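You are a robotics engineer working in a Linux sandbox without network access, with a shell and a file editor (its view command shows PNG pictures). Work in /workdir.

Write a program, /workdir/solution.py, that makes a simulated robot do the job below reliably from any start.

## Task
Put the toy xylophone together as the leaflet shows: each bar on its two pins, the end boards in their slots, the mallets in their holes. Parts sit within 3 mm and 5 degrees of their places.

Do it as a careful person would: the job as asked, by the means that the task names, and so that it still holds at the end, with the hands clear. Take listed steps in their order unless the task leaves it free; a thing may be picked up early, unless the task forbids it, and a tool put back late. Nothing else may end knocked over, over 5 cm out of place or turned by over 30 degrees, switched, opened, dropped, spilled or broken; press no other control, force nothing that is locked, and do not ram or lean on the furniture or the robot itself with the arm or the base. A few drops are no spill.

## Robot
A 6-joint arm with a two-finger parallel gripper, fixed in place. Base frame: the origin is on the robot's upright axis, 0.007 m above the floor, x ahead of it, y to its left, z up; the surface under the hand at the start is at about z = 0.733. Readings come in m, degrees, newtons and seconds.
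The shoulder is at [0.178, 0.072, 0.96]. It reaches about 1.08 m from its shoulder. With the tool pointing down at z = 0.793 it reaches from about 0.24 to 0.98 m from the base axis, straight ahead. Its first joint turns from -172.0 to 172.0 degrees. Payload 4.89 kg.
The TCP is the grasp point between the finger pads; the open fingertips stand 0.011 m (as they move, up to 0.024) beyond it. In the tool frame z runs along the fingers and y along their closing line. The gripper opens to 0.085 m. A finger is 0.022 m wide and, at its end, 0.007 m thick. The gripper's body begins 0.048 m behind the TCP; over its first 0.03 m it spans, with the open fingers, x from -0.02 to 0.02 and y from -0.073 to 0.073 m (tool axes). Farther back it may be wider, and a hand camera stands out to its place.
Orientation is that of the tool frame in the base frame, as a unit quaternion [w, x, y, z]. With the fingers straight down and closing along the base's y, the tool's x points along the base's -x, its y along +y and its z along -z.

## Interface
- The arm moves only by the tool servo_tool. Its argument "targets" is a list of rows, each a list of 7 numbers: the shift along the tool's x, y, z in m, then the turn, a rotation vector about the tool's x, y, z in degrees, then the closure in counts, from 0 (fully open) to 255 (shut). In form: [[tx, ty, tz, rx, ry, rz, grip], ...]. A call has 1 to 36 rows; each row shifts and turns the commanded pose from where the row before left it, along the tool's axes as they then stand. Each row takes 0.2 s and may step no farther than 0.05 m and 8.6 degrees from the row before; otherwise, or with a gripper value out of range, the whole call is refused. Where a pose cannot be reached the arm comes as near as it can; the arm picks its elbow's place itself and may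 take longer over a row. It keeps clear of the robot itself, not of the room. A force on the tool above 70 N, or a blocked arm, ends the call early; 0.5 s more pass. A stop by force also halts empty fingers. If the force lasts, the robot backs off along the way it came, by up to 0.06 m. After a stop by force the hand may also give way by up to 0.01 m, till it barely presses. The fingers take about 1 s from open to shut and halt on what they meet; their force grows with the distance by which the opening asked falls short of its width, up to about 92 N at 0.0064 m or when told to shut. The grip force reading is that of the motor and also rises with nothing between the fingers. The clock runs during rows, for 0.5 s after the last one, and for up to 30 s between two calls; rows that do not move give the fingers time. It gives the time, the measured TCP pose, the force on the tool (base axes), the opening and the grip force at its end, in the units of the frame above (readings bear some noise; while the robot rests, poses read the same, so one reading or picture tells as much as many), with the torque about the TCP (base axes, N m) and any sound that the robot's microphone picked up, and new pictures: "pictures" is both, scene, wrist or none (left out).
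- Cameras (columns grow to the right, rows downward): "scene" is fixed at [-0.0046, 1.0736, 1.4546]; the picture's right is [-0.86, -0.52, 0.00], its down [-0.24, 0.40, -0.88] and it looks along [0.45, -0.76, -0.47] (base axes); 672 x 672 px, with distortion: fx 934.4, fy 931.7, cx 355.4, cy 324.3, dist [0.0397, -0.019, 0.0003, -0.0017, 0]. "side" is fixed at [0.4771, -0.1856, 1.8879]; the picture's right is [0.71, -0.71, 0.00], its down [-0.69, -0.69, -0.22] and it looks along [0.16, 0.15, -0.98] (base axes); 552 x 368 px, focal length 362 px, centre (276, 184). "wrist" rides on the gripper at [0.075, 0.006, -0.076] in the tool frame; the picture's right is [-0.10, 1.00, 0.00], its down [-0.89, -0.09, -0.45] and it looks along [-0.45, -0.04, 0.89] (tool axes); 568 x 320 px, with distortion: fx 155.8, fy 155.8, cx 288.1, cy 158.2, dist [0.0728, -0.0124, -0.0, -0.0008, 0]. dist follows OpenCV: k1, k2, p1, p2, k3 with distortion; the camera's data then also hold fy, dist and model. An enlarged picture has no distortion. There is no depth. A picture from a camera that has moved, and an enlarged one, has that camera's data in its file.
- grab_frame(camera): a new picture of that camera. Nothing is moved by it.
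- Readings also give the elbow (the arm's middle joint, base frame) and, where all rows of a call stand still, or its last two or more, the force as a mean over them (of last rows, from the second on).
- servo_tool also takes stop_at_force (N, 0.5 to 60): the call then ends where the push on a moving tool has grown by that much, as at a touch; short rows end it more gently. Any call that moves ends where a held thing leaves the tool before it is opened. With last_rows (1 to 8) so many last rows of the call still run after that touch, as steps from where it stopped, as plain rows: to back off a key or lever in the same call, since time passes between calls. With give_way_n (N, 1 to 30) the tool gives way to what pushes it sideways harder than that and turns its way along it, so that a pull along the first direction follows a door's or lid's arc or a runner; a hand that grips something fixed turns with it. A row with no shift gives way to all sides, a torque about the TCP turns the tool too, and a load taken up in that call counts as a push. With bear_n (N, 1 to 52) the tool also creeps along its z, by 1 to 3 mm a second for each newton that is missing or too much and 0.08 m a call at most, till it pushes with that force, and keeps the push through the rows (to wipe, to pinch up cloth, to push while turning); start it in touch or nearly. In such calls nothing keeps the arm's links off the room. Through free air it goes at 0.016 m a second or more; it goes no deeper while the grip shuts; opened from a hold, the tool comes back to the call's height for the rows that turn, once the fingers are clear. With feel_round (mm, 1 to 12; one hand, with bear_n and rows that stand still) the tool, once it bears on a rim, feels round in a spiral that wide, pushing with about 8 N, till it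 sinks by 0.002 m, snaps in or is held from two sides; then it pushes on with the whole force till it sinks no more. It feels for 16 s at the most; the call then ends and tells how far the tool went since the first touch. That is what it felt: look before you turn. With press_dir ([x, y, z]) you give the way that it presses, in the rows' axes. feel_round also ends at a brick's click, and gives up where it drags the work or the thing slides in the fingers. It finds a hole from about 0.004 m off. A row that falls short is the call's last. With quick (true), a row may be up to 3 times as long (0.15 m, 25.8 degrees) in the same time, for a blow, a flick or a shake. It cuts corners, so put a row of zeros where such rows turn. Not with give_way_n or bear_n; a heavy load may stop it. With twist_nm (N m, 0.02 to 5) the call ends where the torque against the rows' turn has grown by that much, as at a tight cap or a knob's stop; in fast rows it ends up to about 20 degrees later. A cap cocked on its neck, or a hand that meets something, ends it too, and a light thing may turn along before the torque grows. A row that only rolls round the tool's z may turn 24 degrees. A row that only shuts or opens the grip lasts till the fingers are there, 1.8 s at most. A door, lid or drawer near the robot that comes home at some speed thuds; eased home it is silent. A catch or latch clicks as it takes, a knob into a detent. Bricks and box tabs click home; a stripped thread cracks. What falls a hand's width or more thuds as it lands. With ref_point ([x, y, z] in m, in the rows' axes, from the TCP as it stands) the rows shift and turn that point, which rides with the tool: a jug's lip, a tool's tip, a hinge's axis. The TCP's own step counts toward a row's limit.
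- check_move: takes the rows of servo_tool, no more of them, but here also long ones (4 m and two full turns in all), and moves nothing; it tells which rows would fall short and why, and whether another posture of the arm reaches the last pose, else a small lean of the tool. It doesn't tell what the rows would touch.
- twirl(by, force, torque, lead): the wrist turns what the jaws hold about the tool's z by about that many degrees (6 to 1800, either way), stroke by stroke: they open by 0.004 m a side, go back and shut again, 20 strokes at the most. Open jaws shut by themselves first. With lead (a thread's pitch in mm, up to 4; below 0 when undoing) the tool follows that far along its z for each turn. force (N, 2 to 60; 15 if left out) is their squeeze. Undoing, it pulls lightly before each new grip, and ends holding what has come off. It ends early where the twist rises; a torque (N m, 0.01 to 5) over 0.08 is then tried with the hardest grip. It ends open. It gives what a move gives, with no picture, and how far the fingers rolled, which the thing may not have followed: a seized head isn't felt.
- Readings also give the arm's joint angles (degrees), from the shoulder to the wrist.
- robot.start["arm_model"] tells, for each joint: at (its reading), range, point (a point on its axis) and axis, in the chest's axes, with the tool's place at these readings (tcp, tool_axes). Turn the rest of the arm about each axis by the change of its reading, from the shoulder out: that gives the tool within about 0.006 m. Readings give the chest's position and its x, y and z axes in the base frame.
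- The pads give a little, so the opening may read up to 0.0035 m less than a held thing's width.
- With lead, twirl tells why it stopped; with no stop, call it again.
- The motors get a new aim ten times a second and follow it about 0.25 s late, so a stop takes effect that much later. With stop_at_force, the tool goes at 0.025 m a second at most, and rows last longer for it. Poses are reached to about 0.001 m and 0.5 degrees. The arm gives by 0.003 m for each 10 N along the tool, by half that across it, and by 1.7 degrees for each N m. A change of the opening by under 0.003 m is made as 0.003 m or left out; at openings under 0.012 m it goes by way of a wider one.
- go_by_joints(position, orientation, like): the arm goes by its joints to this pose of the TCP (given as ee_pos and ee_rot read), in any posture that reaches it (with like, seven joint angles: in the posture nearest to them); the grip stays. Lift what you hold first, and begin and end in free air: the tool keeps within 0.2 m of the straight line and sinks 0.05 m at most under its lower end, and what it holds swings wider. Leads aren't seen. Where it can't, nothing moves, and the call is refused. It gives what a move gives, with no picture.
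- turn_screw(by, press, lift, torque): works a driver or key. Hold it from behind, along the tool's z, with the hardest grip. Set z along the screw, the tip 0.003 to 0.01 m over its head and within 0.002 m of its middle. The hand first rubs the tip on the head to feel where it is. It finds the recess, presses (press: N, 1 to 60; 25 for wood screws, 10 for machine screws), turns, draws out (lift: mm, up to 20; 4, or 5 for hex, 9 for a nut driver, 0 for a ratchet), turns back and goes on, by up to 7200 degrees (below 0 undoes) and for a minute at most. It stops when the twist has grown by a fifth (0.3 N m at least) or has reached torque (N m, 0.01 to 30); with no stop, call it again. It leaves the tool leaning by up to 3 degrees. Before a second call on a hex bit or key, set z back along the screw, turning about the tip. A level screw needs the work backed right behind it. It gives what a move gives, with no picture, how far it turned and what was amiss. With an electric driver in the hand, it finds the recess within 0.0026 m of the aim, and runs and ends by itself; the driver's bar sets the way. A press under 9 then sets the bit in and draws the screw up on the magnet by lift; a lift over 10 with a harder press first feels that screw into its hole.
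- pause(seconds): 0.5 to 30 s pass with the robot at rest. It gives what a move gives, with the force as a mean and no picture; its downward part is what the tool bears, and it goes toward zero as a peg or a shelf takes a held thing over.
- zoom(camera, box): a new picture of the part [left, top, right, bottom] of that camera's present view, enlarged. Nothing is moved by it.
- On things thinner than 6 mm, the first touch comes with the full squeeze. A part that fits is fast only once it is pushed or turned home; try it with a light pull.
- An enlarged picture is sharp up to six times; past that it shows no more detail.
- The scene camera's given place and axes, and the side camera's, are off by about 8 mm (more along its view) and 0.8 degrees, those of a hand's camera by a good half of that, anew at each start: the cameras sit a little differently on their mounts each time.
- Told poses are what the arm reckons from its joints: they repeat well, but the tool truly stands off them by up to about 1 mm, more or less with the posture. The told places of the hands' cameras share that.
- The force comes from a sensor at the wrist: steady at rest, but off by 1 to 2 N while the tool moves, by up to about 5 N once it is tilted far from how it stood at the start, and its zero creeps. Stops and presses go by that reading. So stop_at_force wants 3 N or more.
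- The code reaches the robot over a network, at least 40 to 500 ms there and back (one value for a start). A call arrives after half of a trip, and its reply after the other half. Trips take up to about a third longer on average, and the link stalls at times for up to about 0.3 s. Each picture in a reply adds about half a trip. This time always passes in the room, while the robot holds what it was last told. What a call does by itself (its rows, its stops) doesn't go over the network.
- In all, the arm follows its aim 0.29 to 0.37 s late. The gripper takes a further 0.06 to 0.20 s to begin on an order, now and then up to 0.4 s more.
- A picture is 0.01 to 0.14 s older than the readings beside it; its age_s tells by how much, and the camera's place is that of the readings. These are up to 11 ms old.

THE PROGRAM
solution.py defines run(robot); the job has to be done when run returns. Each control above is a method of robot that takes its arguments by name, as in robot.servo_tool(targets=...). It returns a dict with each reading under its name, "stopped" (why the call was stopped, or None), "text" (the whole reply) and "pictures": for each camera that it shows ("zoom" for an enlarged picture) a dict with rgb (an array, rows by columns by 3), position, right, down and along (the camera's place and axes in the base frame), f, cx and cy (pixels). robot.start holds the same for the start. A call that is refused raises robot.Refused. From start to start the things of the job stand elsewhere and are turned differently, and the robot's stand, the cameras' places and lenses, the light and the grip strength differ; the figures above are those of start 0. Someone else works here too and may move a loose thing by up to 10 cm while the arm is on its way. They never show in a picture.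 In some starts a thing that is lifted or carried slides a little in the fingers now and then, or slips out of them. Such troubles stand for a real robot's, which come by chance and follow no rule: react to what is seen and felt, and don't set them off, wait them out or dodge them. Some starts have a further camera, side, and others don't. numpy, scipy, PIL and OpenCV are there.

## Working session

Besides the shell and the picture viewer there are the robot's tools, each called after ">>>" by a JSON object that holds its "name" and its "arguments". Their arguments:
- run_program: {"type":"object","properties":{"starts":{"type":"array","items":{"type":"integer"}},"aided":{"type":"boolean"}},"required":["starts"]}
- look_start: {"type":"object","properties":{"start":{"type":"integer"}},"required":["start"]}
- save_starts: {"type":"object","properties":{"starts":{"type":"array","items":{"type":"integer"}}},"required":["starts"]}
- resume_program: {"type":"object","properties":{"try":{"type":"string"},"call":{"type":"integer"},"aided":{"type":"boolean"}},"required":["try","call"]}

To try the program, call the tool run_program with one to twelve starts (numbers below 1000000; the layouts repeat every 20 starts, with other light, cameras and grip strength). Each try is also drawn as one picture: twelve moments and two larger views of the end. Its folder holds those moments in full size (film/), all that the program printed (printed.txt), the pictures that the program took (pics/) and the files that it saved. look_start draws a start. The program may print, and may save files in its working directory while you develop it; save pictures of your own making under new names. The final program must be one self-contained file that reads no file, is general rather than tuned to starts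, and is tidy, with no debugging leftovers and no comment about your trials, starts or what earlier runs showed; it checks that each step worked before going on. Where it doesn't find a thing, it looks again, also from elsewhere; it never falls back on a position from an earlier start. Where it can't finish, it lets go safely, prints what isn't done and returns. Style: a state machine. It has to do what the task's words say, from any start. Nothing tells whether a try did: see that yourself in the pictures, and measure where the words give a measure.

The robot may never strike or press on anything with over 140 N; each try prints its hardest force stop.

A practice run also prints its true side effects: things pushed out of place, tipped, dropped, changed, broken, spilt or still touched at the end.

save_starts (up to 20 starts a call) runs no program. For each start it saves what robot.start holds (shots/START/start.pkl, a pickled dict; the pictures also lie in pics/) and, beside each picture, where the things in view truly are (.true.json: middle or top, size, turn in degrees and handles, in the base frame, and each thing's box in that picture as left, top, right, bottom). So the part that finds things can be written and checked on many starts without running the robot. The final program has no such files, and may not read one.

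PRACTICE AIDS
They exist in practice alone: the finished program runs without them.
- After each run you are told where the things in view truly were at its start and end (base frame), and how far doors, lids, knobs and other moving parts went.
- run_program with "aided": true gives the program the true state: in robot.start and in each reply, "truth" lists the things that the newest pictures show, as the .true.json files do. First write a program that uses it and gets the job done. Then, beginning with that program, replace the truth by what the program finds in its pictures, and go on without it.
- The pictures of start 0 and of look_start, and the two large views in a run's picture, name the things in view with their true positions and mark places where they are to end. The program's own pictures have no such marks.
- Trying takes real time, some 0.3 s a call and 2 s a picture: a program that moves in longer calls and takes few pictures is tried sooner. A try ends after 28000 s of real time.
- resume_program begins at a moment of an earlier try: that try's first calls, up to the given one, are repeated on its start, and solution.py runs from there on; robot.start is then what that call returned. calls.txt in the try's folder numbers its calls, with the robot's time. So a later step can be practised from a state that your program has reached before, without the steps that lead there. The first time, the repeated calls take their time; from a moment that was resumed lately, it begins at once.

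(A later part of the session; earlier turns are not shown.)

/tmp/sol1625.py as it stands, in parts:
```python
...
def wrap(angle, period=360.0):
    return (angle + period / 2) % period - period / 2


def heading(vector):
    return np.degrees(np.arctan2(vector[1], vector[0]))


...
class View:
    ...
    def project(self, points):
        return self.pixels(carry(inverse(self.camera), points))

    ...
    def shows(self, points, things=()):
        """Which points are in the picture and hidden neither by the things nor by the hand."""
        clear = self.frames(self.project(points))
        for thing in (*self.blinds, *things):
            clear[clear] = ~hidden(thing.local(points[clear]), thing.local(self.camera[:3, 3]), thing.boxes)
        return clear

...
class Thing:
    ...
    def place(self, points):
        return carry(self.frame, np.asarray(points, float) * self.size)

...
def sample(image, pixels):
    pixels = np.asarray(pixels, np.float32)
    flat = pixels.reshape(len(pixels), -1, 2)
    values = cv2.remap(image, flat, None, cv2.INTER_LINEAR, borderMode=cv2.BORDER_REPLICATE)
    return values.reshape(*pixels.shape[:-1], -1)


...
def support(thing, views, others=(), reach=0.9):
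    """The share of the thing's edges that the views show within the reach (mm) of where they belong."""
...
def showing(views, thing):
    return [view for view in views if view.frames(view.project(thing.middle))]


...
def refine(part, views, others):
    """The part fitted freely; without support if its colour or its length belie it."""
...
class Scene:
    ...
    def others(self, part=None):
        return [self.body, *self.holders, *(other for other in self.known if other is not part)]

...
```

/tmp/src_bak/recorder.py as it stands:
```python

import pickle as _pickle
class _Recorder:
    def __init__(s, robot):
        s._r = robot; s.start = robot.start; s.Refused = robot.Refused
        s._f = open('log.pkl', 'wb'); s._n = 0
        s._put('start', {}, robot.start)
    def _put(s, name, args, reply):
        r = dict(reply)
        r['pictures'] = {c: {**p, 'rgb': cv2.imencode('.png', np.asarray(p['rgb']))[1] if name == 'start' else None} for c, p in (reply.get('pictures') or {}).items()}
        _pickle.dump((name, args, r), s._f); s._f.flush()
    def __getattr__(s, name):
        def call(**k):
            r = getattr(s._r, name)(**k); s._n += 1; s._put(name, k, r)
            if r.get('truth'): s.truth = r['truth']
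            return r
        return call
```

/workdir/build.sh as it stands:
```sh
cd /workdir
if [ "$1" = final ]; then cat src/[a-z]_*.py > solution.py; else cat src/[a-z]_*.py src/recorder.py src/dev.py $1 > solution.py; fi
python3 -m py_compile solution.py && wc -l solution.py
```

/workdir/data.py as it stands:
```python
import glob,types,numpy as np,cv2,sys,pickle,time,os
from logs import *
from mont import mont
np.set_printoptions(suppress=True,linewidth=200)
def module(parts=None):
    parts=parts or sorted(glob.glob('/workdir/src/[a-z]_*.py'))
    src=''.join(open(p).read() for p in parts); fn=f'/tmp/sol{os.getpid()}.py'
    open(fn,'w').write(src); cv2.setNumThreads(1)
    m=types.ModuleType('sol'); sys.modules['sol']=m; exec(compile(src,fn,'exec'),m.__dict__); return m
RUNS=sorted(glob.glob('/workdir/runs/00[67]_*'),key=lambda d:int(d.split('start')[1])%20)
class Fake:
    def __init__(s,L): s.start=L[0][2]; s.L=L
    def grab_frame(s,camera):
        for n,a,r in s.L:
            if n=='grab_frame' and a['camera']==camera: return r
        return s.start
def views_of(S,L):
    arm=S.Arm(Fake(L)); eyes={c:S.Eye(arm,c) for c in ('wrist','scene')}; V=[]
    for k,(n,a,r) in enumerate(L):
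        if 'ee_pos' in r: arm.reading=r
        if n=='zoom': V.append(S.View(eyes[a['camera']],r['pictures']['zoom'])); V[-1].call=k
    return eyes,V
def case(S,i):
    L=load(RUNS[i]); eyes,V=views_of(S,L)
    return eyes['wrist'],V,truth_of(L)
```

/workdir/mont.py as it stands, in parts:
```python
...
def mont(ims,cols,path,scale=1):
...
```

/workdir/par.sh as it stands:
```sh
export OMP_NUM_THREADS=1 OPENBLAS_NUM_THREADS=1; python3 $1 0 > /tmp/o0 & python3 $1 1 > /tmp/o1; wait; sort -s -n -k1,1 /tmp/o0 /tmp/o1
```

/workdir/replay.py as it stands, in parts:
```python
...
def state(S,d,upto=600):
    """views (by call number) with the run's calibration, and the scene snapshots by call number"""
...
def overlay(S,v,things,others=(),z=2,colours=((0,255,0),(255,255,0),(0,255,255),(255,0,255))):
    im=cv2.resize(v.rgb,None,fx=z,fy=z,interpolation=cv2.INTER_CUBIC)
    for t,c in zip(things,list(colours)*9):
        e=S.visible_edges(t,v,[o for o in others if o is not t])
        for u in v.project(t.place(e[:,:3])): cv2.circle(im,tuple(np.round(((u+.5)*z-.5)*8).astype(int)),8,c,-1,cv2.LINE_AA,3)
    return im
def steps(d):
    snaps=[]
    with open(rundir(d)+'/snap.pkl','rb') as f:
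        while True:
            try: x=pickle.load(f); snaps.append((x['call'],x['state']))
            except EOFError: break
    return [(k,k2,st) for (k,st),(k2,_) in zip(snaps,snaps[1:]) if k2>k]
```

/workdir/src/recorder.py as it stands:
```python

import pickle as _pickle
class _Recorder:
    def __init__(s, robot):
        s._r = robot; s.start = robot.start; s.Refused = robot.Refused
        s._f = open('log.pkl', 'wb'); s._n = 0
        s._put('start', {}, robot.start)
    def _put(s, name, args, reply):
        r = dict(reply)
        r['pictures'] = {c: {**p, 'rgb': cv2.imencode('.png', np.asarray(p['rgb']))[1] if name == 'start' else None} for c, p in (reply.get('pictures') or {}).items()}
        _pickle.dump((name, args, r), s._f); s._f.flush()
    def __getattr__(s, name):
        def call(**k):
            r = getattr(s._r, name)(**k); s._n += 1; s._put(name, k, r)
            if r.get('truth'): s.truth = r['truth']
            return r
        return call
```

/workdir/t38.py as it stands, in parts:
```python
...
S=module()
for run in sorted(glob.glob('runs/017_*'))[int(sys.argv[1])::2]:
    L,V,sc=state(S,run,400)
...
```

>>> {"name": "run_program", "arguments": {"starts": [300,301,310,313,315,316,317,318,319,329,332,327], "aided": true}}

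```text
start 300: the program ran to its end; ended at 1166 s after 535 calls; force stops 0; side effects: none; picture: runs/018_start300/film.png
truly, at the start (base frame, m): xylophone body middle [0.596, 0.096, 0.789], turned -78.0 degrees; red xylophone bar middle [0.521, -0.204, 0.75], turned -42.0 degrees; orange xylophone bar middle [0.55, 0.431, 0.75], turned 6.0 degrees; yellow xylophone bar middle [0.675, -0.285, 0.75], turned 137.0 degrees; green xylophone bar middle [0.718, 0.22, 0.75], turned -27.0 degrees; teal xylophone bar middle [0.546, 0.323, 0.75], turned 90.0 degrees; blue xylophone bar middle [0.574, -0.098, 0.75], turned 72.0 degrees; purple xylophone bar middle [0.839, 0.254, 0.739], turned 103.0 degrees; pink xylophone bar middle [0.453, -0.351, 0.739], turned 67.0 degrees; gold end board middle [0.671, 0.42, 0.8], turned 81.0 degrees; toy mallet middle [0.659, 0.347, 0.818], turned 148.0 degrees; gold end board middle [0.71, -0.167, 0.8], turned -81.0 degrees; toy mallet middle [0.699, -0.095, 0.818], turned -156.0 degrees; holding block middle [0.705, -0.136, 0.757], turned 99.0 degrees; tea towel middle [0.636, -0.476, 0.753], its own corners [[0.663, -0.391, 0.744], [0.749, -0.512, 0.74], [0.616, -0.506, 0.781], [0.566, -0.377, 0.734]], 27% lying open; grey felt board middle [0.62, 0.107, 0.738], turned -85.0 degrees
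truly, at the end (base frame, m): xylophone body middle [0.596, 0.096, 0.789], turned -78.0 degrees; red xylophone bar middle [0.573, 0.203, 0.817], turned -78.0 degrees; orange xylophone bar middle [0.58, 0.173, 0.817], turned -79.0 degrees; yellow xylophone bar middle [0.587, 0.142, 0.817], turned 103.0 degrees; green xylophone bar middle [0.594, 0.112, 0.817], turned -78.0 degrees; teal xylophone bar middle [0.6, 0.081, 0.817], turned 102.0 degrees; blue xylophone bar middle [0.606, 0.05, 0.817], turned 103.0 degrees; purple xylophone bar middle [0.612, 0.019, 0.817], turned 103.0 degrees; pink xylophone bar middle [0.62, -0.012, 0.817], turned 103.0 degrees; gold end board middle [0.564, 0.243, 0.847], turned 102.0 degrees; toy mallet middle [0.687, 0.003, 0.819], turned 105.0 degrees; gold end board middle [0.628, -0.05, 0.847], turned -78.0 degrees; toy mallet middle [0.551, -0.026, 0.819], turned -169.0 degrees; grey felt board middle [0.62, 0.107, 0.738], turned -85.0 degrees; holding block middle [0.666, 0.388, 0.757], turned -99.0 degrees
The yellow bar is not in the fingers.
The xylophone is complete.

start 301: the program ran to its end; ended at 816 s after 407 calls; force stops 0; side effects: none; picture: runs/018_start301/film.png
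truly, at the start (base frame, m): xylophone body middle [0.632, 0.098, 0.797], turned -88.0 degrees; red xylophone bar middle [0.599, 0.324, 0.758], turned -105.0 degrees; orange xylophone bar middle [0.624, -0.168, 0.758], turned -106.0 degrees; yellow xylophone bar middle [0.792, 0.202, 0.758], turned -178.0 degrees; green xylophone bar middle [0.624, -0.354, 0.748], turned 102.0 degrees; teal xylophone bar middle [0.619, 0.492, 0.758], turned 100.0 degrees; blue xylophone bar middle [0.485, -0.087, 0.748], turned 179.0 degrees; purple xylophone bar middle [0.759, 0.509, 0.758], turned 69.0 degrees; pink xylophone bar middle [0.762, -0.277, 0.758], turned 93.0 degrees; gold end board middle [0.753, 0.344, 0.808], turned -80.0 degrees; toy mallet middle [0.741, 0.416, 0.826], turned -18.0 degrees; gold end board middle [0.776, -0.202, 0.808], turned -95.0 degrees; toy mallet middle [0.781, -0.129, 0.826], turned -25.0 degrees; grey felt board middle [0.672, 0.108, 0.747], turned -87.0 degrees; holding block middle [0.778, -0.17, 0.765], turned 86.0 degrees
truly, at the end (base frame, m): xylophone body middle [0.632, 0.098, 0.797], turned -88.0 degrees; red xylophone bar middle [0.628, 0.207, 0.825], turned -89.0 degrees; orange xylophone bar middle [0.631, 0.176, 0.825], turned -87.0 degrees; yellow xylophone bar middle [0.631, 0.145, 0.825], turned 91.0 degrees; green xylophone bar middle [0.632, 0.114, 0.825], turned 92.0 degrees; teal xylophone bar middle [0.632, 0.083, 0.825], turned 92.0 degrees; blue xylophone bar middle [0.634, 0.051, 0.825], turned -87.0 degrees; purple xylophone bar middle [0.635, 0.019, 0.825], turned 91.0 degrees; pink xylophone bar middle [0.635, -0.011, 0.825], turned 92.0 degrees; gold end board middle [0.628, 0.246, 0.855], turned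 -88.0 degrees; toy mallet middle [0.567, -0.013, 0.827], turned -59.0 degrees; gold end board middle [0.637, -0.051, 0.855], turned -88.0 degrees; toy mallet middle [0.704, -0.01, 0.827], turned -32.0 degrees; grey felt board middle [0.672, 0.108, 0.747], turned -87.0 degrees; holding block middle [0.748, 0.375, 0.765], turned 100.0 degrees
The xylophone is complete.

start 310: the program ran to its end; ended at 1093 s after 470 calls; force stops 0; side effects: none; picture: runs/018_start310/film.png
truly, at the start (base frame, m): xylophone body middle [0.749, -0.012, 0.805], turned -100.0 degrees; red xylophone bar middle [0.924, -0.099, 0.763], turned 3.0 degrees; orange xylophone bar middle [0.689, 0.325, 0.767], turned 15.0 degrees; yellow xylophone bar middle [0.735, 0.214, 0.767], turned 100.0 degrees; green xylophone bar middle [0.702, -0.397, 0.767], turned 97.0 degrees; teal xylophone bar middle [0.904, 0.393, 0.767], turned 30.0 degrees; blue xylophone bar middle [0.609, -0.225, 0.765], turned 115.0 degrees; purple xylophone bar middle [0.948, 0.079, 0.763], turned -23.0 degrees; pink xylophone bar middle [0.707, -0.323, 0.767], turned 134.0 degrees; gold end board middle [0.912, 0.285, 0.816], turned 65.0 degrees; toy mallet middle [0.883, 0.22, 0.834], turned -93.0 degrees; gold end board middle [0.836, -0.332, 0.816], turned -89.0 degrees; toy mallet middle [0.835, -0.26, 0.834], turned -165.0 degrees; grey felt board middle [0.784, -0.006, 0.755], turned -97.0 degrees
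truly, at the end (base frame, m): xylophone body middle [0.749, -0.012, 0.805], turned -100.0 degrees; red xylophone bar middle [0.767, 0.094, 0.833], turned 80.0 degrees; orange xylophone bar middle [0.762, 0.063, 0.833], turned -99.0 degrees; yellow xylophone bar middle [0.758, 0.033, 0.833], turned 80.0 degrees; green xylophone bar middle [0.752, 0.003, 0.833], turned 79.0 degrees; teal xylophone bar middle [0.746, -0.028, 0.833], turned 80.0 degrees; blue xylophone bar middle [0.74, -0.057, 0.833], turned 80.0 degrees; purple xylophone bar middle [0.735, -0.088, 0.833], turned -101.0 degrees; pink xylophone bar middle [0.73, -0.119, 0.833], turned 79.0 degrees; gold end board middle [0.775, 0.132, 0.862], turned 80.0 degrees; toy mallet middle [0.662, -0.106, 0.835], turned -128.0 degrees; gold end board middle [0.723, -0.156, 0.862], turned -100.0 degrees; toy mallet middle [0.796, -0.131, 0.835], turned -179.0 degrees; grey felt board middle [0.784, -0.006, 0.755], turned -97.0 degrees; holding block middle [0.9, 0.257, 0.774], turned -115.0 degrees
The xylophone is complete.

start 313: the program ran to its end; ended at 893 s after 417 calls; force stops 0; side effects: none; picture: runs/018_start313/film.png
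truly, at the start (base frame, m): xylophone body middle [0.721, -0.047, 0.797], turned -89.0 degrees; red xylophone bar middle [0.7, 0.163, 0.758], turned 84.0 degrees; orange xylophone bar middle [0.671, 0.379, 0.754], turned 76.0 degrees; yellow xylophone bar middle [0.858, -0.19, 0.758], turned -45.0 degrees; green xylophone bar middle [0.684, -0.495, 0.747], turned 97.0 degrees; teal xylophone bar middle [0.673, 0.273, 0.758], turned 106.0 degrees; blue xylophone bar middle [0.59, -0.277, 0.758], turned 108.0 degrees; purple xylophone bar middle [0.693, 0.215, 0.758], turned 80.0 degrees; pink xylophone bar middle [0.656, -0.385, 0.758], turned -125.0 degrees; gold end board middle [0.847, 0.179, 0.809], turned -95.0 degrees; toy mallet middle [0.854, 0.253, 0.827], turned -129.0 degrees; gold end board middle [0.798, -0.381, 0.809], turned -95.0 degrees; toy mallet middle [0.805, -0.307, 0.827], turned -146.0 degrees
truly, at the end (base frame, m): xylophone body middle [0.721, -0.047, 0.797], turned -89.0 degrees; red xylophone bar middle [0.719, 0.065, 0.826], turned 90.0 degrees; orange xylophone bar middle [0.72, 0.034, 0.826], turned 91.0 degrees; yellow xylophone bar middle [0.72, 0.001, 0.826], turned -88.0 degrees; green xylophone bar middle [0.72, -0.031, 0.826], turned 92.0 degrees; teal xylophone bar middle [0.721, -0.063, 0.826], turned 91.0 degrees; blue xylophone bar middle [0.722, -0.095, 0.826], turned 91.0 degrees; purple xylophone bar middle [0.722, -0.126, 0.826], turned 90.0 degrees; pink xylophone bar middle [0.723, -0.159, 0.826], turned -88.0 degrees; gold end board middle [0.718, 0.106, 0.857], turned -89.0 degrees; toy mallet middle [0.793, -0.157, 0.828], turned -169.0 degrees; gold end board middle [0.724, -0.199, 0.857], turned -89.0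 degrees; toy mallet middle [0.652, -0.16, 0.828], turned -147.0 degrees; grey felt board middle [0.744, -0.05, 0.746], turned -95.0 degrees; holding block middle [0.85, 0.211, 0.765], turned 85.0 degrees
The xylophone is complete.

start 315: the program ran to its end; ended at 861 s after 401 calls; force stops 0; side effects: none; picture: runs/018_start315/film.png
truly, at the start (base frame, m): xylophone body middle [0.69, -0.002, 0.794], turned -108.0 degrees; red xylophone bar middle [0.642, -0.274, 0.759], turned 100.0 degrees; orange xylophone bar middle [0.8, 0.373, 0.759], turned 81.0 degrees; yellow xylophone bar middle [0.674, 0.199, 0.759], turned -95.0 degrees; green xylophone bar middle [0.616, -0.406, 0.759], turned 171.0 degrees; teal xylophone bar middle [0.657, -0.199, 0.759], turned 109.0 degrees; blue xylophone bar middle [0.604, 0.355, 0.759], turned -65.0 degrees; purple xylophone bar middle [0.641, 0.271, 0.759], turned -78.0 degrees; pink xylophone bar middle [0.696, -0.334, 0.759], turned -170.0 degrees; gold end board middle [0.791, 0.228, 0.804], turned -91.0 degrees; toy mallet middle [0.792, 0.293, 0.82], turned 101.0 degrees; gold end board middle [0.789, -0.278, 0.804], turned 82.0 degrees; toy mallet middle [0.78, -0.343, 0.82], turned -45.0 degrees; holding block middle [0.791, 0.256, 0.765], turned 89.0 degrees; grey felt board middle [0.712, -0.01, 0.748], turned -92.0 degrees
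truly, at the end (base frame, m): xylophone body middle [0.69, -0.002, 0.794], turned -108.0 degrees; red xylophone bar middle [0.72, 0.092, 0.819], turned 72.0 degrees; orange xylophone bar middle [0.711, 0.064, 0.819], turned 71.0 degrees; yellow xylophone bar middle [0.703, 0.037, 0.819], turned -108.0 degrees; green xylophone bar middle [0.694, 0.011, 0.819], turned -108.0 degrees; teal xylophone bar middle [0.686, -0.016, 0.819], turned 72.0 degrees; blue xylophone bar middle [0.677, -0.042, 0.819], turned -108.0 degrees; purple xylophone bar middle [0.668, -0.069, 0.819], turned -108.0 degrees; pink xylophone bar middle [0.659, -0.095, 0.819], turned -108.0 degrees; gold end board middle [0.731, 0.125, 0.846], turned -108.0 degrees; toy mallet middle [0.601, -0.077, 0.821], turned 63.0 degrees; gold end board middle [0.649, -0.129, 0.846], turned 72.0 degrees; toy mallet middle [0.718, -0.115, 0.821], turned -39.0 degrees; grey felt board middle [0.712, -0.01, 0.748], turned -92.0 degrees; holding block middle [0.791, 0.256, 0.765], turned 89.0 degrees
The xylophone is complete.

start 316: the program ran to its end; ended at 906 s after 419 calls; force stops 0; side effects: none; picture: runs/018_start316/film.png
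truly, at the start (base frame, m): xylophone body middle [0.759, -0.091, 0.798], turned -98.0 degrees; red xylophone bar middle [0.661, 0.093, 0.763], turned 100.0 degrees; orange xylophone bar middle [0.725, 0.251, 0.763], turned 71.0 degrees; yellow xylophone bar middle [0.71, -0.364, 0.763], turned 77.0 degrees; green xylophone bar middle [0.74, -0.307, 0.763], turned -78.0 degrees; teal xylophone bar middle [0.754, 0.32, 0.762], turned -51.0 degrees; blue xylophone bar middle [0.822, -0.494, 0.763], turned -117.0 degrees; purple xylophone bar middle [0.725, 0.18, 0.763], turned 105.0 degrees; pink xylophone bar middle [0.899, -0.223, 0.763], turned -99.0 degrees; gold end board middle [0.858, 0.151, 0.809], turned -84.0 degrees; toy mallet middle [0.85, 0.217, 0.825], turned 145.0 degrees; gold end board middle [0.849, -0.422, 0.809], turned -95.0 degrees; toy mallet middle [0.855, -0.355, 0.825], turned -18.0 degrees; grey felt board middle [0.781, -0.095, 0.752], turned -91.0 degrees; holding block middle [0.854, 0.179, 0.769], turned 96.0 degrees
truly, at the end (base frame, m): xylophone body middle [0.759, -0.091, 0.798], turned -98.0 degrees; red xylophone bar middle [0.773, 0.009, 0.824], turned 81.0 degrees; orange xylophone bar middle [0.768, -0.02, 0.824], turned 82.0 degrees; yellow xylophone bar middle [0.764, -0.048, 0.824], turned 82.0 degrees; green xylophone bar middle [0.76, -0.077, 0.824], turned -99.0 degrees; teal xylophone bar middle [0.757, -0.106, 0.824], turned -99.0 degrees; blue xylophone bar middle [0.752, -0.133, 0.824], turned -98.0 degrees; purple xylophone bar middle [0.749, -0.162, 0.824], turned 81.0 degrees; pink xylophone bar middle [0.745, -0.19, 0.824], turned -99.0 degrees; gold end board middle [0.777, 0.045, 0.852], turned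 -98.0 degrees; toy mallet middle [0.682, -0.182, 0.826], turned 108.0 degrees; gold end board middle [0.74, -0.226, 0.852], turned -98.0 degrees; toy mallet middle [0.807, -0.199, 0.826], turned -11.0 degrees; grey felt board middle [0.781, -0.095, 0.752], turned -91.0 degrees; holding block middle [0.854, 0.179, 0.769], turned 96.0 degrees
The xylophone is complete.

start 317: the program ran to its end; ended at 1081 s after 539 calls; force stops 0; side effects: none; picture: runs/018_start317/film.png
truly, at the start (base frame, m): xylophone body middle [0.594, 0.006, 0.785], turned -95.0 degrees; red xylophone bar middle [0.748, -0.151, 0.749], turned -123.0 degrees; orange xylophone bar middle [0.605, 0.221, 0.75], turned 69.0 degrees; yellow xylophone bar middle [0.735, 0.139, 0.75], turned -35.0 degrees; green xylophone bar middle [0.666, -0.432, 0.745], turned -75.0 degrees; teal xylophone bar middle [0.586, 0.296, 0.75], turned -92.0 degrees; blue xylophone bar middle [0.489, -0.201, 0.75], turned 14.0 degrees; purple xylophone bar middle [0.662, 0.4, 0.75], turned -71.0 degrees; pink xylophone bar middle [0.478, -0.339, 0.75], turned 172.0 degrees; gold end board middle [0.734, 0.248, 0.796], turned -104.0 degrees; toy mallet middle [0.75, 0.313, 0.812], turned -119.0 degrees; gold end board middle [0.692, -0.306, 0.796], turned -93.0 degrees; toy mallet middle [0.695, -0.239, 0.812], turned 125.0 degrees; holding block middle [0.741, 0.276, 0.756], turned 76.0 degrees
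truly, at the end (base frame, m): xylophone body middle [0.594, 0.006, 0.785], turned -95.0 degrees; red xylophone bar middle [0.604, 0.107, 0.811], turned -95.0 degrees; orange xylophone bar middle [0.601, 0.078, 0.811], turned 84.0 degrees; yellow xylophone bar middle [0.598, 0.049, 0.811], turned -94.0 degrees; green xylophone bar middle [0.595, 0.021, 0.811], turned -95.0 degrees; teal xylophone bar middle [0.593, -0.008, 0.811], turned -97.0 degrees; blue xylophone bar middle [0.591, -0.037, 0.811], turned 84.0 degrees; purple xylophone bar middle [0.587, -0.065, 0.811], turned -96.0 degrees; pink xylophone bar middle [0.586, -0.093, 0.811], turned -96.0 degrees; gold end board middle [0.607, 0.142, 0.839], turned -95.0 degrees; toy mallet middle [0.647, -0.099, 0.813], turned -169.0 degrees; gold end board middle [0.582, -0.13, 0.839], turned -95.0 degrees; toy mallet middle [0.522, -0.087, 0.813], turned 125.0 degrees; grey felt board middle [0.627, 0.003, 0.739], turned -95.0 degrees; holding block middle [0.741, 0.276, 0.756], turned 76.0 degrees
The xylophone is complete.

start 318: the program ran to its end; ended at 827 s after 404 calls; force stops 0; side effects: none; picture: runs/018_start318/film.png
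truly, at the start (base frame, m): xylophone body middle [0.656, 0.11, 0.796], turned -85.0 degrees; red xylophone bar middle [0.654, -0.148, 0.756], turned -82.0 degrees; orange xylophone bar middle [0.601, 0.447, 0.756], turned 113.0 degrees; yellow xylophone bar middle [0.652, 0.322, 0.756], turned -102.0 degrees; green xylophone bar middle [0.605, -0.297, 0.756], turned -128.0 degrees; teal xylophone bar middle [0.641, 0.55, 0.746], turned 90.0 degrees; blue xylophone bar middle [0.541, -0.051, 0.746], turned -166.0 degrees; purple xylophone bar middle [0.573, 0.374, 0.756], turned 111.0 degrees; pink xylophone bar middle [0.731, -0.289, 0.755], turned -150.0 degrees; gold end board middle [0.723, 0.419, 0.808], turned 116.0 degrees; toy mallet middle [0.756, 0.351, 0.827], turned -120.0 degrees; gold end board middle [0.811, -0.161, 0.808], turned -76.0 degrees; toy mallet middle [0.793, -0.088, 0.827], turned 76.0 degrees
truly, at the end (base frame, m): xylophone body middle [0.656, 0.11, 0.796], turned -85.0 degrees; red xylophone bar middle [0.645, 0.223, 0.825], turned -84.0 degrees; orange xylophone bar middle [0.649, 0.191, 0.825], turned 96.0 degrees; yellow xylophone bar middle [0.652, 0.158, 0.825], turned -85.0 degrees; green xylophone bar middle [0.654, 0.127, 0.825], turned -84.0 degrees; teal xylophone bar middle [0.658, 0.093, 0.825], turned 96.0 degrees; blue xylophone bar middle [0.661, 0.062, 0.825], turned -85.0 degrees; purple xylophone bar middle [0.663, 0.028, 0.825], turned 95.0 degrees; pink xylophone bar middle [0.668, -0.004, 0.825], turned -84.0 degrees; gold end board middle [0.641, 0.263, 0.857], turned 96.0 degrees; toy mallet middle [0.738, 0.003, 0.828], turned -159.0 degrees; gold end board middle [0.67, -0.044, 0.857], turned -85.0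 degrees; toy mallet middle [0.596, -0.01, 0.828], turned 66.0 degrees; grey felt board middle [0.69, 0.113, 0.745], turned -85.0 degrees; holding block middle [0.737, 0.39, 0.763], turned -64.0 degrees
The xylophone is complete.

start 319: the program ran to its end; ended at 973 s after 441 calls; force stops 0; side effects: none; picture: runs/018_start319/film.png
truly, at the start (base frame, m): xylophone body middle [0.656, 0.008, 0.795], turned -94.0 degrees; red xylophone bar middle [0.866, -0.089, 0.751], turned -69.0 degrees; orange xylophone bar middle [0.662, 0.225, 0.756], turned 71.0 degrees; yellow xylophone bar middle [0.606, 0.288, 0.756], turned 71.0 degrees; green xylophone bar middle [0.396, -0.321, 0.745], turned 10.0 degrees; teal xylophone bar middle [0.631, 0.391, 0.756], turned 171.0 degrees; blue xylophone bar middle [0.611, -0.196, 0.756], turned 97.0 degrees; purple xylophone bar middle [0.843, 0.125, 0.753], turned -144.0 degrees; pink xylophone bar middle [0.625, -0.282, 0.756], turned -18.0 degrees; gold end board middle [0.791, 0.211, 0.807], turned -92.0 degrees; toy mallet middle [0.794, 0.285, 0.825], turned 32.0 degrees; gold end board middle [0.734, -0.278, 0.807], turned -87.0 degrees; toy mallet middle [0.729, -0.204, 0.825], turned 2.0 degrees; yellow t-shirt middle [0.704, 0.562, 0.771], its own corners (two of the hem, then the upper outer ends) [[0.703, 0.483, 0.74], [0.7, 0.556, 0.74], [0.806, 0.604, 0.74], [0.624, 0.514, 0.74]], the middle of its top edge [0.733, 0.644, 0.744], 21% lying open
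truly, at the end (base frame, m): xylophone body middle [0.656, 0.008, 0.795], turned -94.0 degrees; red xylophone bar middle [0.662, 0.119, 0.824], turned -94.0 degrees; orange xylophone bar middle [0.661, 0.087, 0.824], turned 87.0 degrees; yellow xylophone bar middle [0.659, 0.057, 0.824], turned 86.0 degrees; green xylophone bar middle [0.657, 0.024, 0.824], turned 86.0 degrees; teal xylophone bar middle [0.655, -0.008, 0.824], turned 85.0 degrees; blue xylophone bar middle [0.653, -0.039, 0.824], turned 86.0 degrees; purple xylophone bar middle [0.651, -0.071, 0.824], turned 86.0 degrees; pink xylophone bar middle [0.649, -0.103, 0.824], turned 85.0 degrees; gold end board middle [0.666, 0.159, 0.855], turned -94.0 degrees; toy mallet middle [0.719, -0.108, 0.826], turned -7.0 degrees; gold end board middle [0.646, -0.143, 0.855], turned -94.0 degrees; toy mallet middle [0.579, -0.098, 0.826], turned 8.0 degrees; grey felt board middle [0.689, 0.006, 0.744], turned -94.0 degrees; holding block middle [0.792, 0.243, 0.763], turned 88.0 degrees
The xylophone is complete.

start 329: the program ran to its end; ended at 850 s after 415 calls; force stops 0; side effects: none; picture: runs/018_start329/film.png
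truly, at the start (base frame, m): xylophone body middle [0.759, 0.005, 0.8], turned -72.0 degrees; red xylophone bar middle [1.03, 0.005, 0.749], turned -177.0 degrees; orange xylophone bar middle [1.016, 0.227, 0.749], turned 179.0 degrees; yellow xylophone bar middle [0.736, 0.209, 0.76], turned -86.0 degrees; green xylophone bar middle [0.873, -0.411, 0.759], turned 10.0 degrees; teal xylophone bar middle [0.638, 0.336, 0.76], turned -158.0 degrees; blue xylophone bar middle [0.733, -0.225, 0.76], turned 128.0 degrees; purple xylophone bar middle [0.725, -0.327, 0.76], turned -19.0 degrees; pink xylophone bar middle [0.905, 0.111, 0.76], turned 16.0 degrees; gold end board middle [0.855, 0.294, 0.812], turned 102.0 degrees; toy mallet middle [0.87, 0.22, 0.83], turned -151.0 degrees; gold end board middle [0.91, -0.303, 0.812], turned -79.0 degrees; toy mallet middle [0.896, -0.229, 0.83], turned -180.0 degrees
truly, at the end (base frame, m): xylophone body middle [0.759, 0.005, 0.8], turned -72.0 degrees; red xylophone bar middle [0.726, 0.113, 0.829], turned -72.0 degrees; orange xylophone bar middle [0.735, 0.083, 0.829], turned 108.0 degrees; yellow xylophone bar middle [0.745, 0.051, 0.829], turned -72.0 degrees; green xylophone bar middle [0.755, 0.02, 0.829], turned 108.0 degrees; teal xylophone bar middle [0.765, -0.011, 0.829], turned 107.0 degrees; blue xylophone bar middle [0.774, -0.042, 0.829], turned 108.0 degrees; purple xylophone bar middle [0.784, -0.072, 0.829], turned 108.0 degrees; pink xylophone bar middle [0.794, -0.104, 0.829], turned -73.0 degrees; gold end board middle [0.712, 0.152, 0.86], turned 108.0 degrees; toy mallet middle [0.861, -0.081, 0.831], turned 177.0 degrees; gold end board middle [0.806, -0.142, 0.86], turned -73.0 degrees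; toy mallet middle [0.725, -0.124, 0.831], turned 163.0 degrees; grey felt board middle [0.787, -0.006, 0.748], turned -85.0 degrees; holding block middle [0.861, 0.262, 0.767], turned -78.0 degrees
The xylophone is complete.

start 332: the program ran to its end; ended at 895 s after 382 calls; force stops 0; side effects: none; picture: runs/018_start332/film.png
truly, at the start (base frame, m): xylophone body middle [0.601, 0.039, 0.785], turned -86.0 degrees; red xylophone bar middle [0.469, -0.277, 0.75], turned 108.0 degrees; orange xylophone bar middle [0.586, 0.344, 0.75], turned -112.0 degrees; yellow xylophone bar middle [0.576, 0.22, 0.75], turned 87.0 degrees; green xylophone bar middle [0.576, -0.417, 0.739], turned -104.0 degrees; teal xylophone bar middle [0.642, 0.396, 0.75], turned -99.0 degrees; blue xylophone bar middle [0.582, -0.31, 0.75], turned 170.0 degrees; purple xylophone bar middle [0.55, -0.192, 0.75], turned -42.0 degrees; pink xylophone bar middle [0.61, 0.282, 0.75], turned 80.0 degrees; gold end board middle [0.705, 0.321, 0.795], turned 121.0 degrees; toy mallet middle [0.74, 0.264, 0.811], turned 90.0 degrees; gold end board middle [0.699, -0.224, 0.795], turned 38.0 degrees; toy mallet middle [0.646, -0.265, 0.811], turned -178.0 degrees; holding block middle [0.676, -0.242, 0.756], turned -142.0 degrees; grey felt board middle [0.628, 0.024, 0.739], turned -94.0 degrees
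truly, at the end (base frame, m): xylophone body middle [0.601, 0.039, 0.785], turned -86.0 degrees; red xylophone bar middle [0.593, 0.139, 0.81], turned 94.0 degrees; orange xylophone bar middle [0.596, 0.111, 0.81], turned -86.0 degrees; yellow xylophone bar middle [0.597, 0.082, 0.81], turned 94.0 degrees; green xylophone bar middle [0.599, 0.054, 0.81], turned -86.0 degrees; teal xylophone bar middle [0.601, 0.024, 0.81], turned -86.0 degrees; blue xylophone bar middle [0.603, -0.004, 0.81], turned -86.0 degrees; purple xylophone bar middle [0.606, -0.032, 0.81], turned -86.0 degrees; pink xylophone bar middle [0.607, -0.06, 0.81], turned 94.0 degrees; gold end board middle [0.591, 0.175, 0.838], turned 94.0 degrees; toy mallet middle [0.67, -0.056, 0.812], turned 54.0 degrees; gold end board middle [0.61, -0.096, 0.838], turned 94.0 degrees; toy mallet middle [0.544, -0.064, 0.812], turned 174.0 degrees; grey felt board middle [0.628, 0.024, 0.739], turned -94.0 degrees; holding block middle [0.72, 0.296, 0.756], turned -59.0 degrees
The xylophone is complete.

start 327: the program ran to its end; ended at 873 s after 433 calls; force stops 0; side effects: none; picture: runs/018_start327/film.png
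truly, at the start (base frame, m): xylophone body middle [0.765, -0.021, 0.802], turned -87.0 degrees; red xylophone bar middle [0.971, -0.151, 0.762], turned -59.0 degrees; orange xylophone bar middle [0.989, 0.075, 0.756], turned -175.0 degrees; yellow xylophone bar middle [0.633, 0.141, 0.765], turned -87.0 degrees; green xylophone bar middle [0.837, -0.424, 0.766], turned 111.0 degrees; teal xylophone bar middle [0.696, 0.354, 0.766], turned -29.0 degrees; blue xylophone bar middle [0.688, -0.264, 0.766], turned 115.0 degrees; purple xylophone bar middle [0.658, 0.235, 0.766], turned 175.0 degrees; pink xylophone bar middle [0.726, -0.399, 0.766], turned 126.0 degrees; gold end board middle [0.844, 0.246, 0.812], turned -90.0 degrees; toy mallet middle [0.844, 0.313, 0.828], turned -26.0 degrees; gold end board middle [0.877, -0.33, 0.812], turned -90.0 degrees; toy mallet middle [0.877, -0.263, 0.828], turned -55.0 degrees; holding block middle [0.844, 0.275, 0.773], turned 90.0 degrees; grey felt board middle [0.786, -0.028, 0.755], turned -86.0 degrees
truly, at the end (base frame, m): xylophone body middle [0.765, -0.021, 0.802], turned -87.0 degrees; red xylophone bar middle [0.759, 0.079, 0.827], turned -86.0 degrees; orange xylophone bar middle [0.76, 0.051, 0.827], turned -87.0 degrees; yellow xylophone bar middle [0.761, 0.022, 0.827], turned -87.0 degrees; green xylophone bar middle [0.764, -0.007, 0.827], turned 93.0 degrees; teal xylophone bar middle [0.765, -0.035, 0.827], turned -85.0 degrees; blue xylophone bar middle [0.767, -0.064, 0.827], turned 93.0 degrees; purple xylophone bar middle [0.769, -0.092, 0.827], turned 94.0 degrees; pink xylophone bar middle [0.771, -0.12, 0.827], turned 94.0 degrees; gold end board middle [0.757, 0.115, 0.855], turned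 -87.0 degrees; toy mallet middle [0.833, -0.117, 0.829], turned -72.0 degrees; gold end board middle [0.773, -0.157, 0.855], turned -87.0 degrees; toy mallet middle [0.708, -0.125, 0.829], turned -61.0 degrees; grey felt board middle [0.786, -0.028, 0.755], turned -86.0 degrees; holding block middle [0.844, 0.275, 0.773], turned 90.0 degrees
The xylophone is complete.
```

```bash
cd /workdir && python3 chk.py '018_*'; python3 an.py '018_*' 420 | grep -v -E "^   [a-z]+ [a-z]+ call [0-9]+  \| hold [^;]*$"; cp solution.py /tmp/dev018.py; bash build.sh final
```

```text
018_start300 bar n8 1.6mm yaw1.3 tilt0 | board n2 1.4mm yaw0.3 tilt0 | mallet n2 1.0mm yaw0.0 tilt0 |
018_start301 bar n8 1.4mm yaw1.3 tilt0 | board n2 1.0mm yaw0.3 tilt0 | mallet n2 1.2mm yaw0.0 tilt0 |
018_start310 bar n8 1.5mm yaw1.2 tilt0 | board n2 0.8mm yaw0.2 tilt0 | mallet n2 1.7mm yaw0.0 tilt0 |
018_start313 bar n8 1.5mm yaw1.1 tilt0 | board n2 0.9mm yaw0.1 tilt0 | mallet n2 1.2mm yaw0.0 tilt0 |
018_start315 bar n8 1.0mm yaw1.1 tilt0 | board n2 0.8mm yaw0.1 tilt0 | mallet n2 0.9mm yaw0.0 tilt0 |
018_start316 bar n8 1.3mm yaw1.2 tilt0 | board n2 0.7mm yaw0.2 tilt0 | mallet n2 1.1mm yaw0.0 tilt0 |
018_start317 bar n8 1.7mm yaw1.7 tilt0 | board n2 0.6mm yaw0.3 tilt0 | mallet n2 1.1mm yaw0.0 tilt0 |
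018_start318 bar n8 1.7mm yaw0.6 tilt0 | board n2 1.2mm yaw0.6 tilt0 | mallet n2 1.1mm yaw0.0 tilt0 |
018_start319 bar n8 1.5mm yaw1.2 tilt0 | board n2 0.3mm yaw0.2 tilt0 | mallet n2 0.8mm yaw0.0 tilt0 |
018_start327 bar n8 1.8mm yaw1.6 tilt0 | board n2 1.2mm yaw0.4 tilt0 | mallet n2 1.1mm yaw0.0 tilt0 |
018_start329 bar n8 1.6mm yaw0.7 tilt0 | board n2 1.3mm yaw0.7 tilt0 | mallet n2 1.2mm yaw0.0 tilt0 |
018_start332 bar n8 1.5mm yaw0.0 tilt0 | board n2 1.0mm yaw0.0 tilt0 | mallet n2 1.8mm yaw0.0 tilt0 |
018_start300  534 t=1164 real=1400
   yellow bar call 113 INSP,GRA,LIF,CAR,INSE,SEA,INSP,GRA,LIF,CAR,INSE,INSP | SEND False stopped in row 6: the held thing left the tool; the commanded pose is now the; find yellow bar 0.99 [ 675.8 -284.1  751. ] tilt 2; hold [-0.  0. -6.] 1deg [0.99, 1.0]
   mallet call 367 INSP,SEA,INSP,SEA,INSP,GRA,LIF,CAR,INSE,INSP | track mallet F s0.94 m347.6/0.9; find mallet None; find mallet 0.81 [659.  348.1 817.2] tilt 0; track mallet F s0.96 m346.3/0.3; find mallet 0.78 [659.5 348.5 816.6] tilt 1
018_start301  406 t=814 real=1097
018_start310  469 t=1090 real=1314
   mallet call 341 INSP,GRA,LIF,CAR,INSE,INSP,GRA,STR,INSP,GRA,STR,INSP,GRA,STR,INSP,GRA,STR,INSP | track mallet  s0.94 m11.0/5.1; track mallet  s0.95 m10.8/5.0; track mallet  s0.96 m12.3/5.7; track mallet  s0.95 m4.8/1.9; track mallet  s0.96 m2.3/1.1
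018_start313  416 t=890 real=1146
018_start315  400 t=859 real=1146
018_start316  418 t=903 real=1171
   purple bar call 214 INSP,GRA,INSP,SEA,INSP,GRA,LIF,CAR,INSE,INSP | track purple F s0.00 m347.4/23.3; find purple bar 0.95 [752.2 108.  762.8] tilt 2; hold [ 0.  1. -1.] 5deg [0.98, 1.0]
   mallet call 372 INSP,GRA,LIF,CAR,INSE,INSP,GRA,STR,INSP | track mallet  s0.95 m3.4/1.7
018_start317  538 t=1079 real=1423
   call 1  | find teal bar 0.74 [585.3 296.3 749.8] tilt 0
   pink bar call 268 INSP,GRA,INSP,SEA,INSP,GRA,LIF,CAR,INSE,INSP | track pink F s0.34 m274.6/87.4; find pink bar 0.94 [ 534.7 -326.9  749.8] tilt 8; hold [ 1. -0. -3.] 1deg [0.97, 1.0]
   mallet call 381 INSP,GRA,LIF,CAR,INSE,INSP,GRA,STR,INSP,GRA,STR,INSP,GRA,STR,INSP,GRA,STR,INSP | track mallet  s0.95 m3.1/1.6; track mallet  s0.95 m3.8/1.8; track mallet  s0.95 m2.9/1.2; track mallet  s0.95 m5.5/2.7
   mallet call 474 INSP,GRA,LIF,CAR,INSE,INSP,GRA,STR,INSP,GRA,STR,INSP | track mallet  s0.99 m8.6/4.3; track mallet  s0.99 m4.3/1.8
018_start318  403 t=825 real=1183
018_start319  440 t=970 real=1216
   mallet call 339 INSP,GRA,LIF,CAR,INSE,INSP,GRA,STR,INSP | track mallet  s0.95 m12.3/5.6
   mallet call 389 INSP,GRA,LIF,CAR,INSE,INSP,GRA,STR,INSP | track mallet  s0.97 m4.6/1.8
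018_start327  432 t=871 real=1139
   mallet call 381 INSP,GRA,LIF,CAR,INSE,INSP,GRA,STR,INSP | track mallet  s0.98 m11.7/5.9
018_start329  414 t=848 real=1112
   yellow bar call 121 INSP,GRA,INSP,SEA,INSP,GRA,LIF,CAR,INSE,INSP | track yellow F s0.03 m172.5/13.3; find yellow bar 0.92 [732.2 261.9 759.9] tilt 2
018_start332  381 t=892 real=1160
1589 solution.py
```

```bash
cd /workdir && cat > t39.py <<'EOF'
from replay import *
S=module(); run='018_start300'
L,V,sc=state(S,run,380)
k,k2,_=[x for x in steps(run) if x[2]=='INSPECT' and x[0]==367][0]
s=sc(k); p=s.part; vs=[V[c] for c in V if k<c<=k2]
f=S.refine(p,vs,s.others(p)); print(k,f.support,S.support(f,vs,s.others(p)))
for hue,pts in f.paints:
    P=f.place(pts)
    for v in vs: print(hue,np.round(S.sample(v.lab,v.project(P))[v.shows(P,s.others(p))]).astype(int).tolist())
mont([overlay(S,v,[f],s.others(p),z=1) for v in vs],2,'v/a.png')
EOF
python3 t39.py
cat > t40.py <<'EOF'
# colour statistics of correctly fitted parts
from replay import *
S=module()
for run in sorted(glob.glob('runs/018_*')+glob.glob('runs/017_*'))[int(sys.argv[1])::2]:
    L,V,sc=state(S,run,600); H={}
    for k,k2,_ in [x for x in steps(run) if x[2]=='INSPECT']:
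        s=sc(k2); p=s.part if sc(k).parts.index is None else s.parts[[q is t.part for t in [sc(k)] for q in t.parts].index(True)]
        vs=[V[c] for c in V if k<c<=k2]; o=s.others(p)
        if S.support(p,vs,o)<.87 or (p.name=='mallet' and p.frame[2,2]<.9): continue
        for hue,pts in p.paints:
            P=p.place(pts); c=np.vstack([S.sample(v.lab,v.project(P))[v.shows(P,o)] for v in vs]); ch=np.hypot(c[:,1],c[:,2])
            if hue is None: H.setdefault('head',[]).append((np.percentile(c[:,0],85),np.percentile(ch,85)))
            else:
                d=S.wrap(S.heading(c[:,1:].T)-hue); H.setdefault(p.name.split()[-1],[]).append((np.median(d),np.median(ch),100*np.mean((abs(d)<42)&(ch>p.chroma))))
    print(run.split('start')[1],*('%s %s..%s'%(k,np.min(v,0).round().astype(int),np.max(v,0).round().astype(int)[:2]) for k,v in H.items()),flush=True)
EOF
timeout 500 bash par.sh t40.py
```

```text
367 0.0 0.9446954727172852
None [[35, 5, 1], [29, 4, 2], [15, 3, 0], [15, 1, 1], [22, 2, 0], [26, 4, 1], [32, 4, 1], [36, 5, 1]]
None [[35, 5, 1], [32, 5, 1], [29, 4, 3], [26, 4, 2], [26, 5, 1], [30, 5, 2], [34, 5, 3], [40, 6, 0]]
74 [[56, 20, 31], [58, 19, 30], [55, 19, 29], [55, 20, 29], [53, 18, 27], [52, 17, 26], [55, 19, 30]]
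74 [[91, 0, 35], [94, -4, 33], [96, -7, 31], [98, -8, 28], [98, -9, 28], [99, -8, 26], [99, -8, 25]]
2 bar [ -2  35 100]..[ 0 54] board [  1  35 100]..[ 3 53] head [12  1]..[24  2] mallet [-11  18 100]..[-8 32]
5 bar [  5  60 100]..[ 9 69] board [ -7  22 100]..[-3 27] head [14  1]..[20  2] mallet [-10  13 100]..[-8 19]
6 bar [  4  52 100]..[11 61] board [-11  31 100]..[-4 44]
8 bar [  8  44 100]..[13 60] board [  8  39 100]..[12 61] head [17  1]..[30  2] mallet [  3  24 100]..[ 7 33]
11 bar [  0  76 100]..[ 8 83] board [ -8  31 100]..[ 5 56] head [16  2]..[26  3] mallet [ -7  21 100]..[ 1 29]
15 bar [  4  46 100]..[ 6 59] board [ -8  30 100]..[ 2 36] head [20  2]..[33  3] mallet [  7  15 100]..[11 20]
300 bar [-31  42 100]..[ 6 80] board [ -3  64 100]..[ 9 76] head [29  4]..[36  6] mallet [-17  26  95]..[ 3 37]
301 bar [ -1  22 100]..[14 75] board [-15  33 100]..[-8 41] head [21  3]..[29  4] mallet [-18  17 100]..[-15  30]
310 bar [ -5  22 100]..[ 8 66] board [  2  41 100]..[ 4 48] head [16  4]..[26  6] mallet [-20  15  95]..[-14  24]
313 bar [-10  19 100]..[25 54] board [ -1  36 100]..[ 3 41] head [18  5]..[24  6] mallet [-14  10 100]..[-11  19]
315 bar [-25  25 100]..[13 81] board [ -6  35 100]..[-1 50] head [13  3]..[24  4] mallet [ -7  21 100]..[-3 29]
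316 bar [-11  23  97]..[ 5 69] board [ -3  31 100]..[ 4 40] head [21  3]..[29  3] mallet [  3  11 100]..[ 7 17]
317 bar [ -1  20 100]..[ 4 55] board [-12  27 100]..[-6 32] head [18  2]..[24  3] mallet [ -4  13 100]..[ 1 23]
318 bar [-29  32 100]..[16 81] board [ -4  37 100]..[-2 43] head [18  5]..[21  5] mallet [ -1  22 100]..[ 1 35]
319 bar [-10  27 100]..[ 5 65] board [ -3  34 100]..[ 5 45] head [19  4]..[25  4] mallet [-19  10 100]..[-13  18]
327 bar [ -1  30 100]..[ 9 83] board [  2  34 100]..[ 7 45] head [20  2]..[30  6] mallet [ 7 12 95]..[10 25]
329 bar [-17  28 100]..[ 1 75] board [-11  37 100]..[-8 51] head [14  3]..[19  4] mallet [-25  14 100]..[-22  22]
332 bar [-22  26 100]..[ 0 74] board [-14  24 100]..[-9 34] head [13  1]..[18  2] mallet [-11  13 100]..[-6 22]
```

View /workdir/v/a.png

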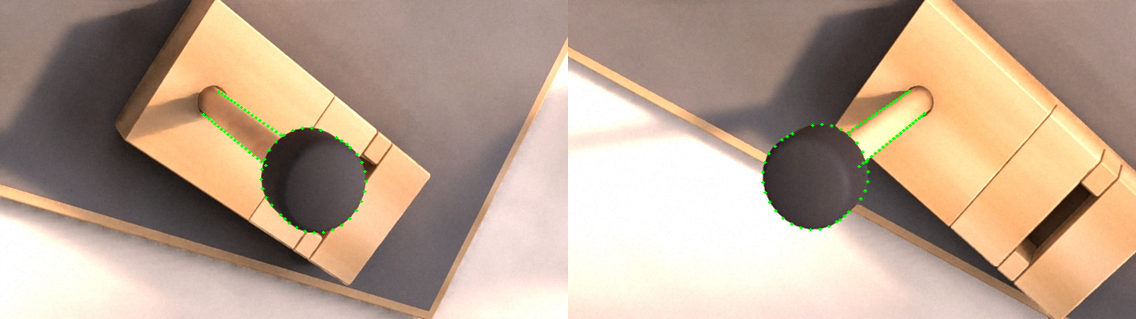

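```bash
cd /workdir && cat > t41.py <<'EOF'
from replay import *
S=module()
for run in sorted(glob.glob('runs/018_*')+glob.glob('runs/017_*'))[int(sys.argv[1])::2]:
    L,V,sc=state(S,run,62); s=sc(61); o=[]
    for p in s.parts[:9]:
        vs=[v for v in S.showing(V.values(),p) if v.eye.name=='wrist']; hue,pts=p.paints[0]
        P=p.place(pts); c=np.vstack([S.sample(v.lab,v.project(P))[v.shows(P,s.others(p))] for v in vs])
        o.append('%4d'%np.median(S.wrap(S.heading(c[:,1:].T)-hue)))
    for p in s.parts[10:]:
        P=p.place(p.paints[0][1]); r=[(np.percentile(S.sample(v.lab,v.project(P))[:,0],85),np.percentile(v.lab[::8,::8,0],95)) for v in V.values() if v.eye.name=='wrist' and v.shows(P,s.others(p)).all()]
        o.append('| head %d of %d'%max(r))
    print(run.split('start')[1].rjust(3),*o,flush=True)
EOF
bash par.sh t41.py
```

```text
  2   -1   -3   -3   -1  -15   -1    0   -4    1 | head 14 of 47 | head 15 of 57
  5    9    4    5    1    1    4    1    4   -3 | head 13 of 62 | head 16 of 63
  6   10    4    1    2   11    5    2    3   -5 | head 14 of 64 | head 13 of 59
  8   12    7    5    1    1    4    4   15    7 | head 18 of 62 | head 19 of 61
 11    8    0   -4   -3  -28   -2    5   10    4 | head 20 of 80 | head 20 of 90
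 15    4    4    5    1   -2    2   -1   -5    0 | head 23 of 77 | head 25 of 78
300   -4   -1   -9   -7  -30   -4    4   -7  -12 | head 32 of 99 | head 31 of 99
301   10    3    0    1   11    6    4   10   -8 | head 19 of 72 | head 21 of 69
310    3    0   -1    0    6    5    0   -3    2 | head 18 of 57 | head 22 of 63
313    6    5    6    5   23    5    0   -9    2 | head 18 of 58 | head 18 of 65
315    4   -3  -10   -4  -21    0    7   13   -1 | head 16 of 72 | head 18 of 70
316   -1    1    2    0   -6    0   -2  -10    3 | head 21 of 70 | head 25 of 80
317    3    1    1    1    0    1    1   -1   -7 | head 19 of 60 | head 20 of 74
318    6   -3   -9   -5  -29   -2    9   16   -3 | head 18 of 74 | head 17 of 74
319    2    1    2    0    3    4   -1   -8    3 | head 24 of 91 | head 19 of 70
327    7    5    8    1    0    3    0    0    0 | head 22 of 69 | head 22 of 77
329   -1   -7  -10   -3  -16    0    1   -2  -10 | head 12 of 53 | head 11 of 54
332    0   -5   -8   -3  -22    0    0   -2   -9 | head 14 of 47 | head 13 of 56
```

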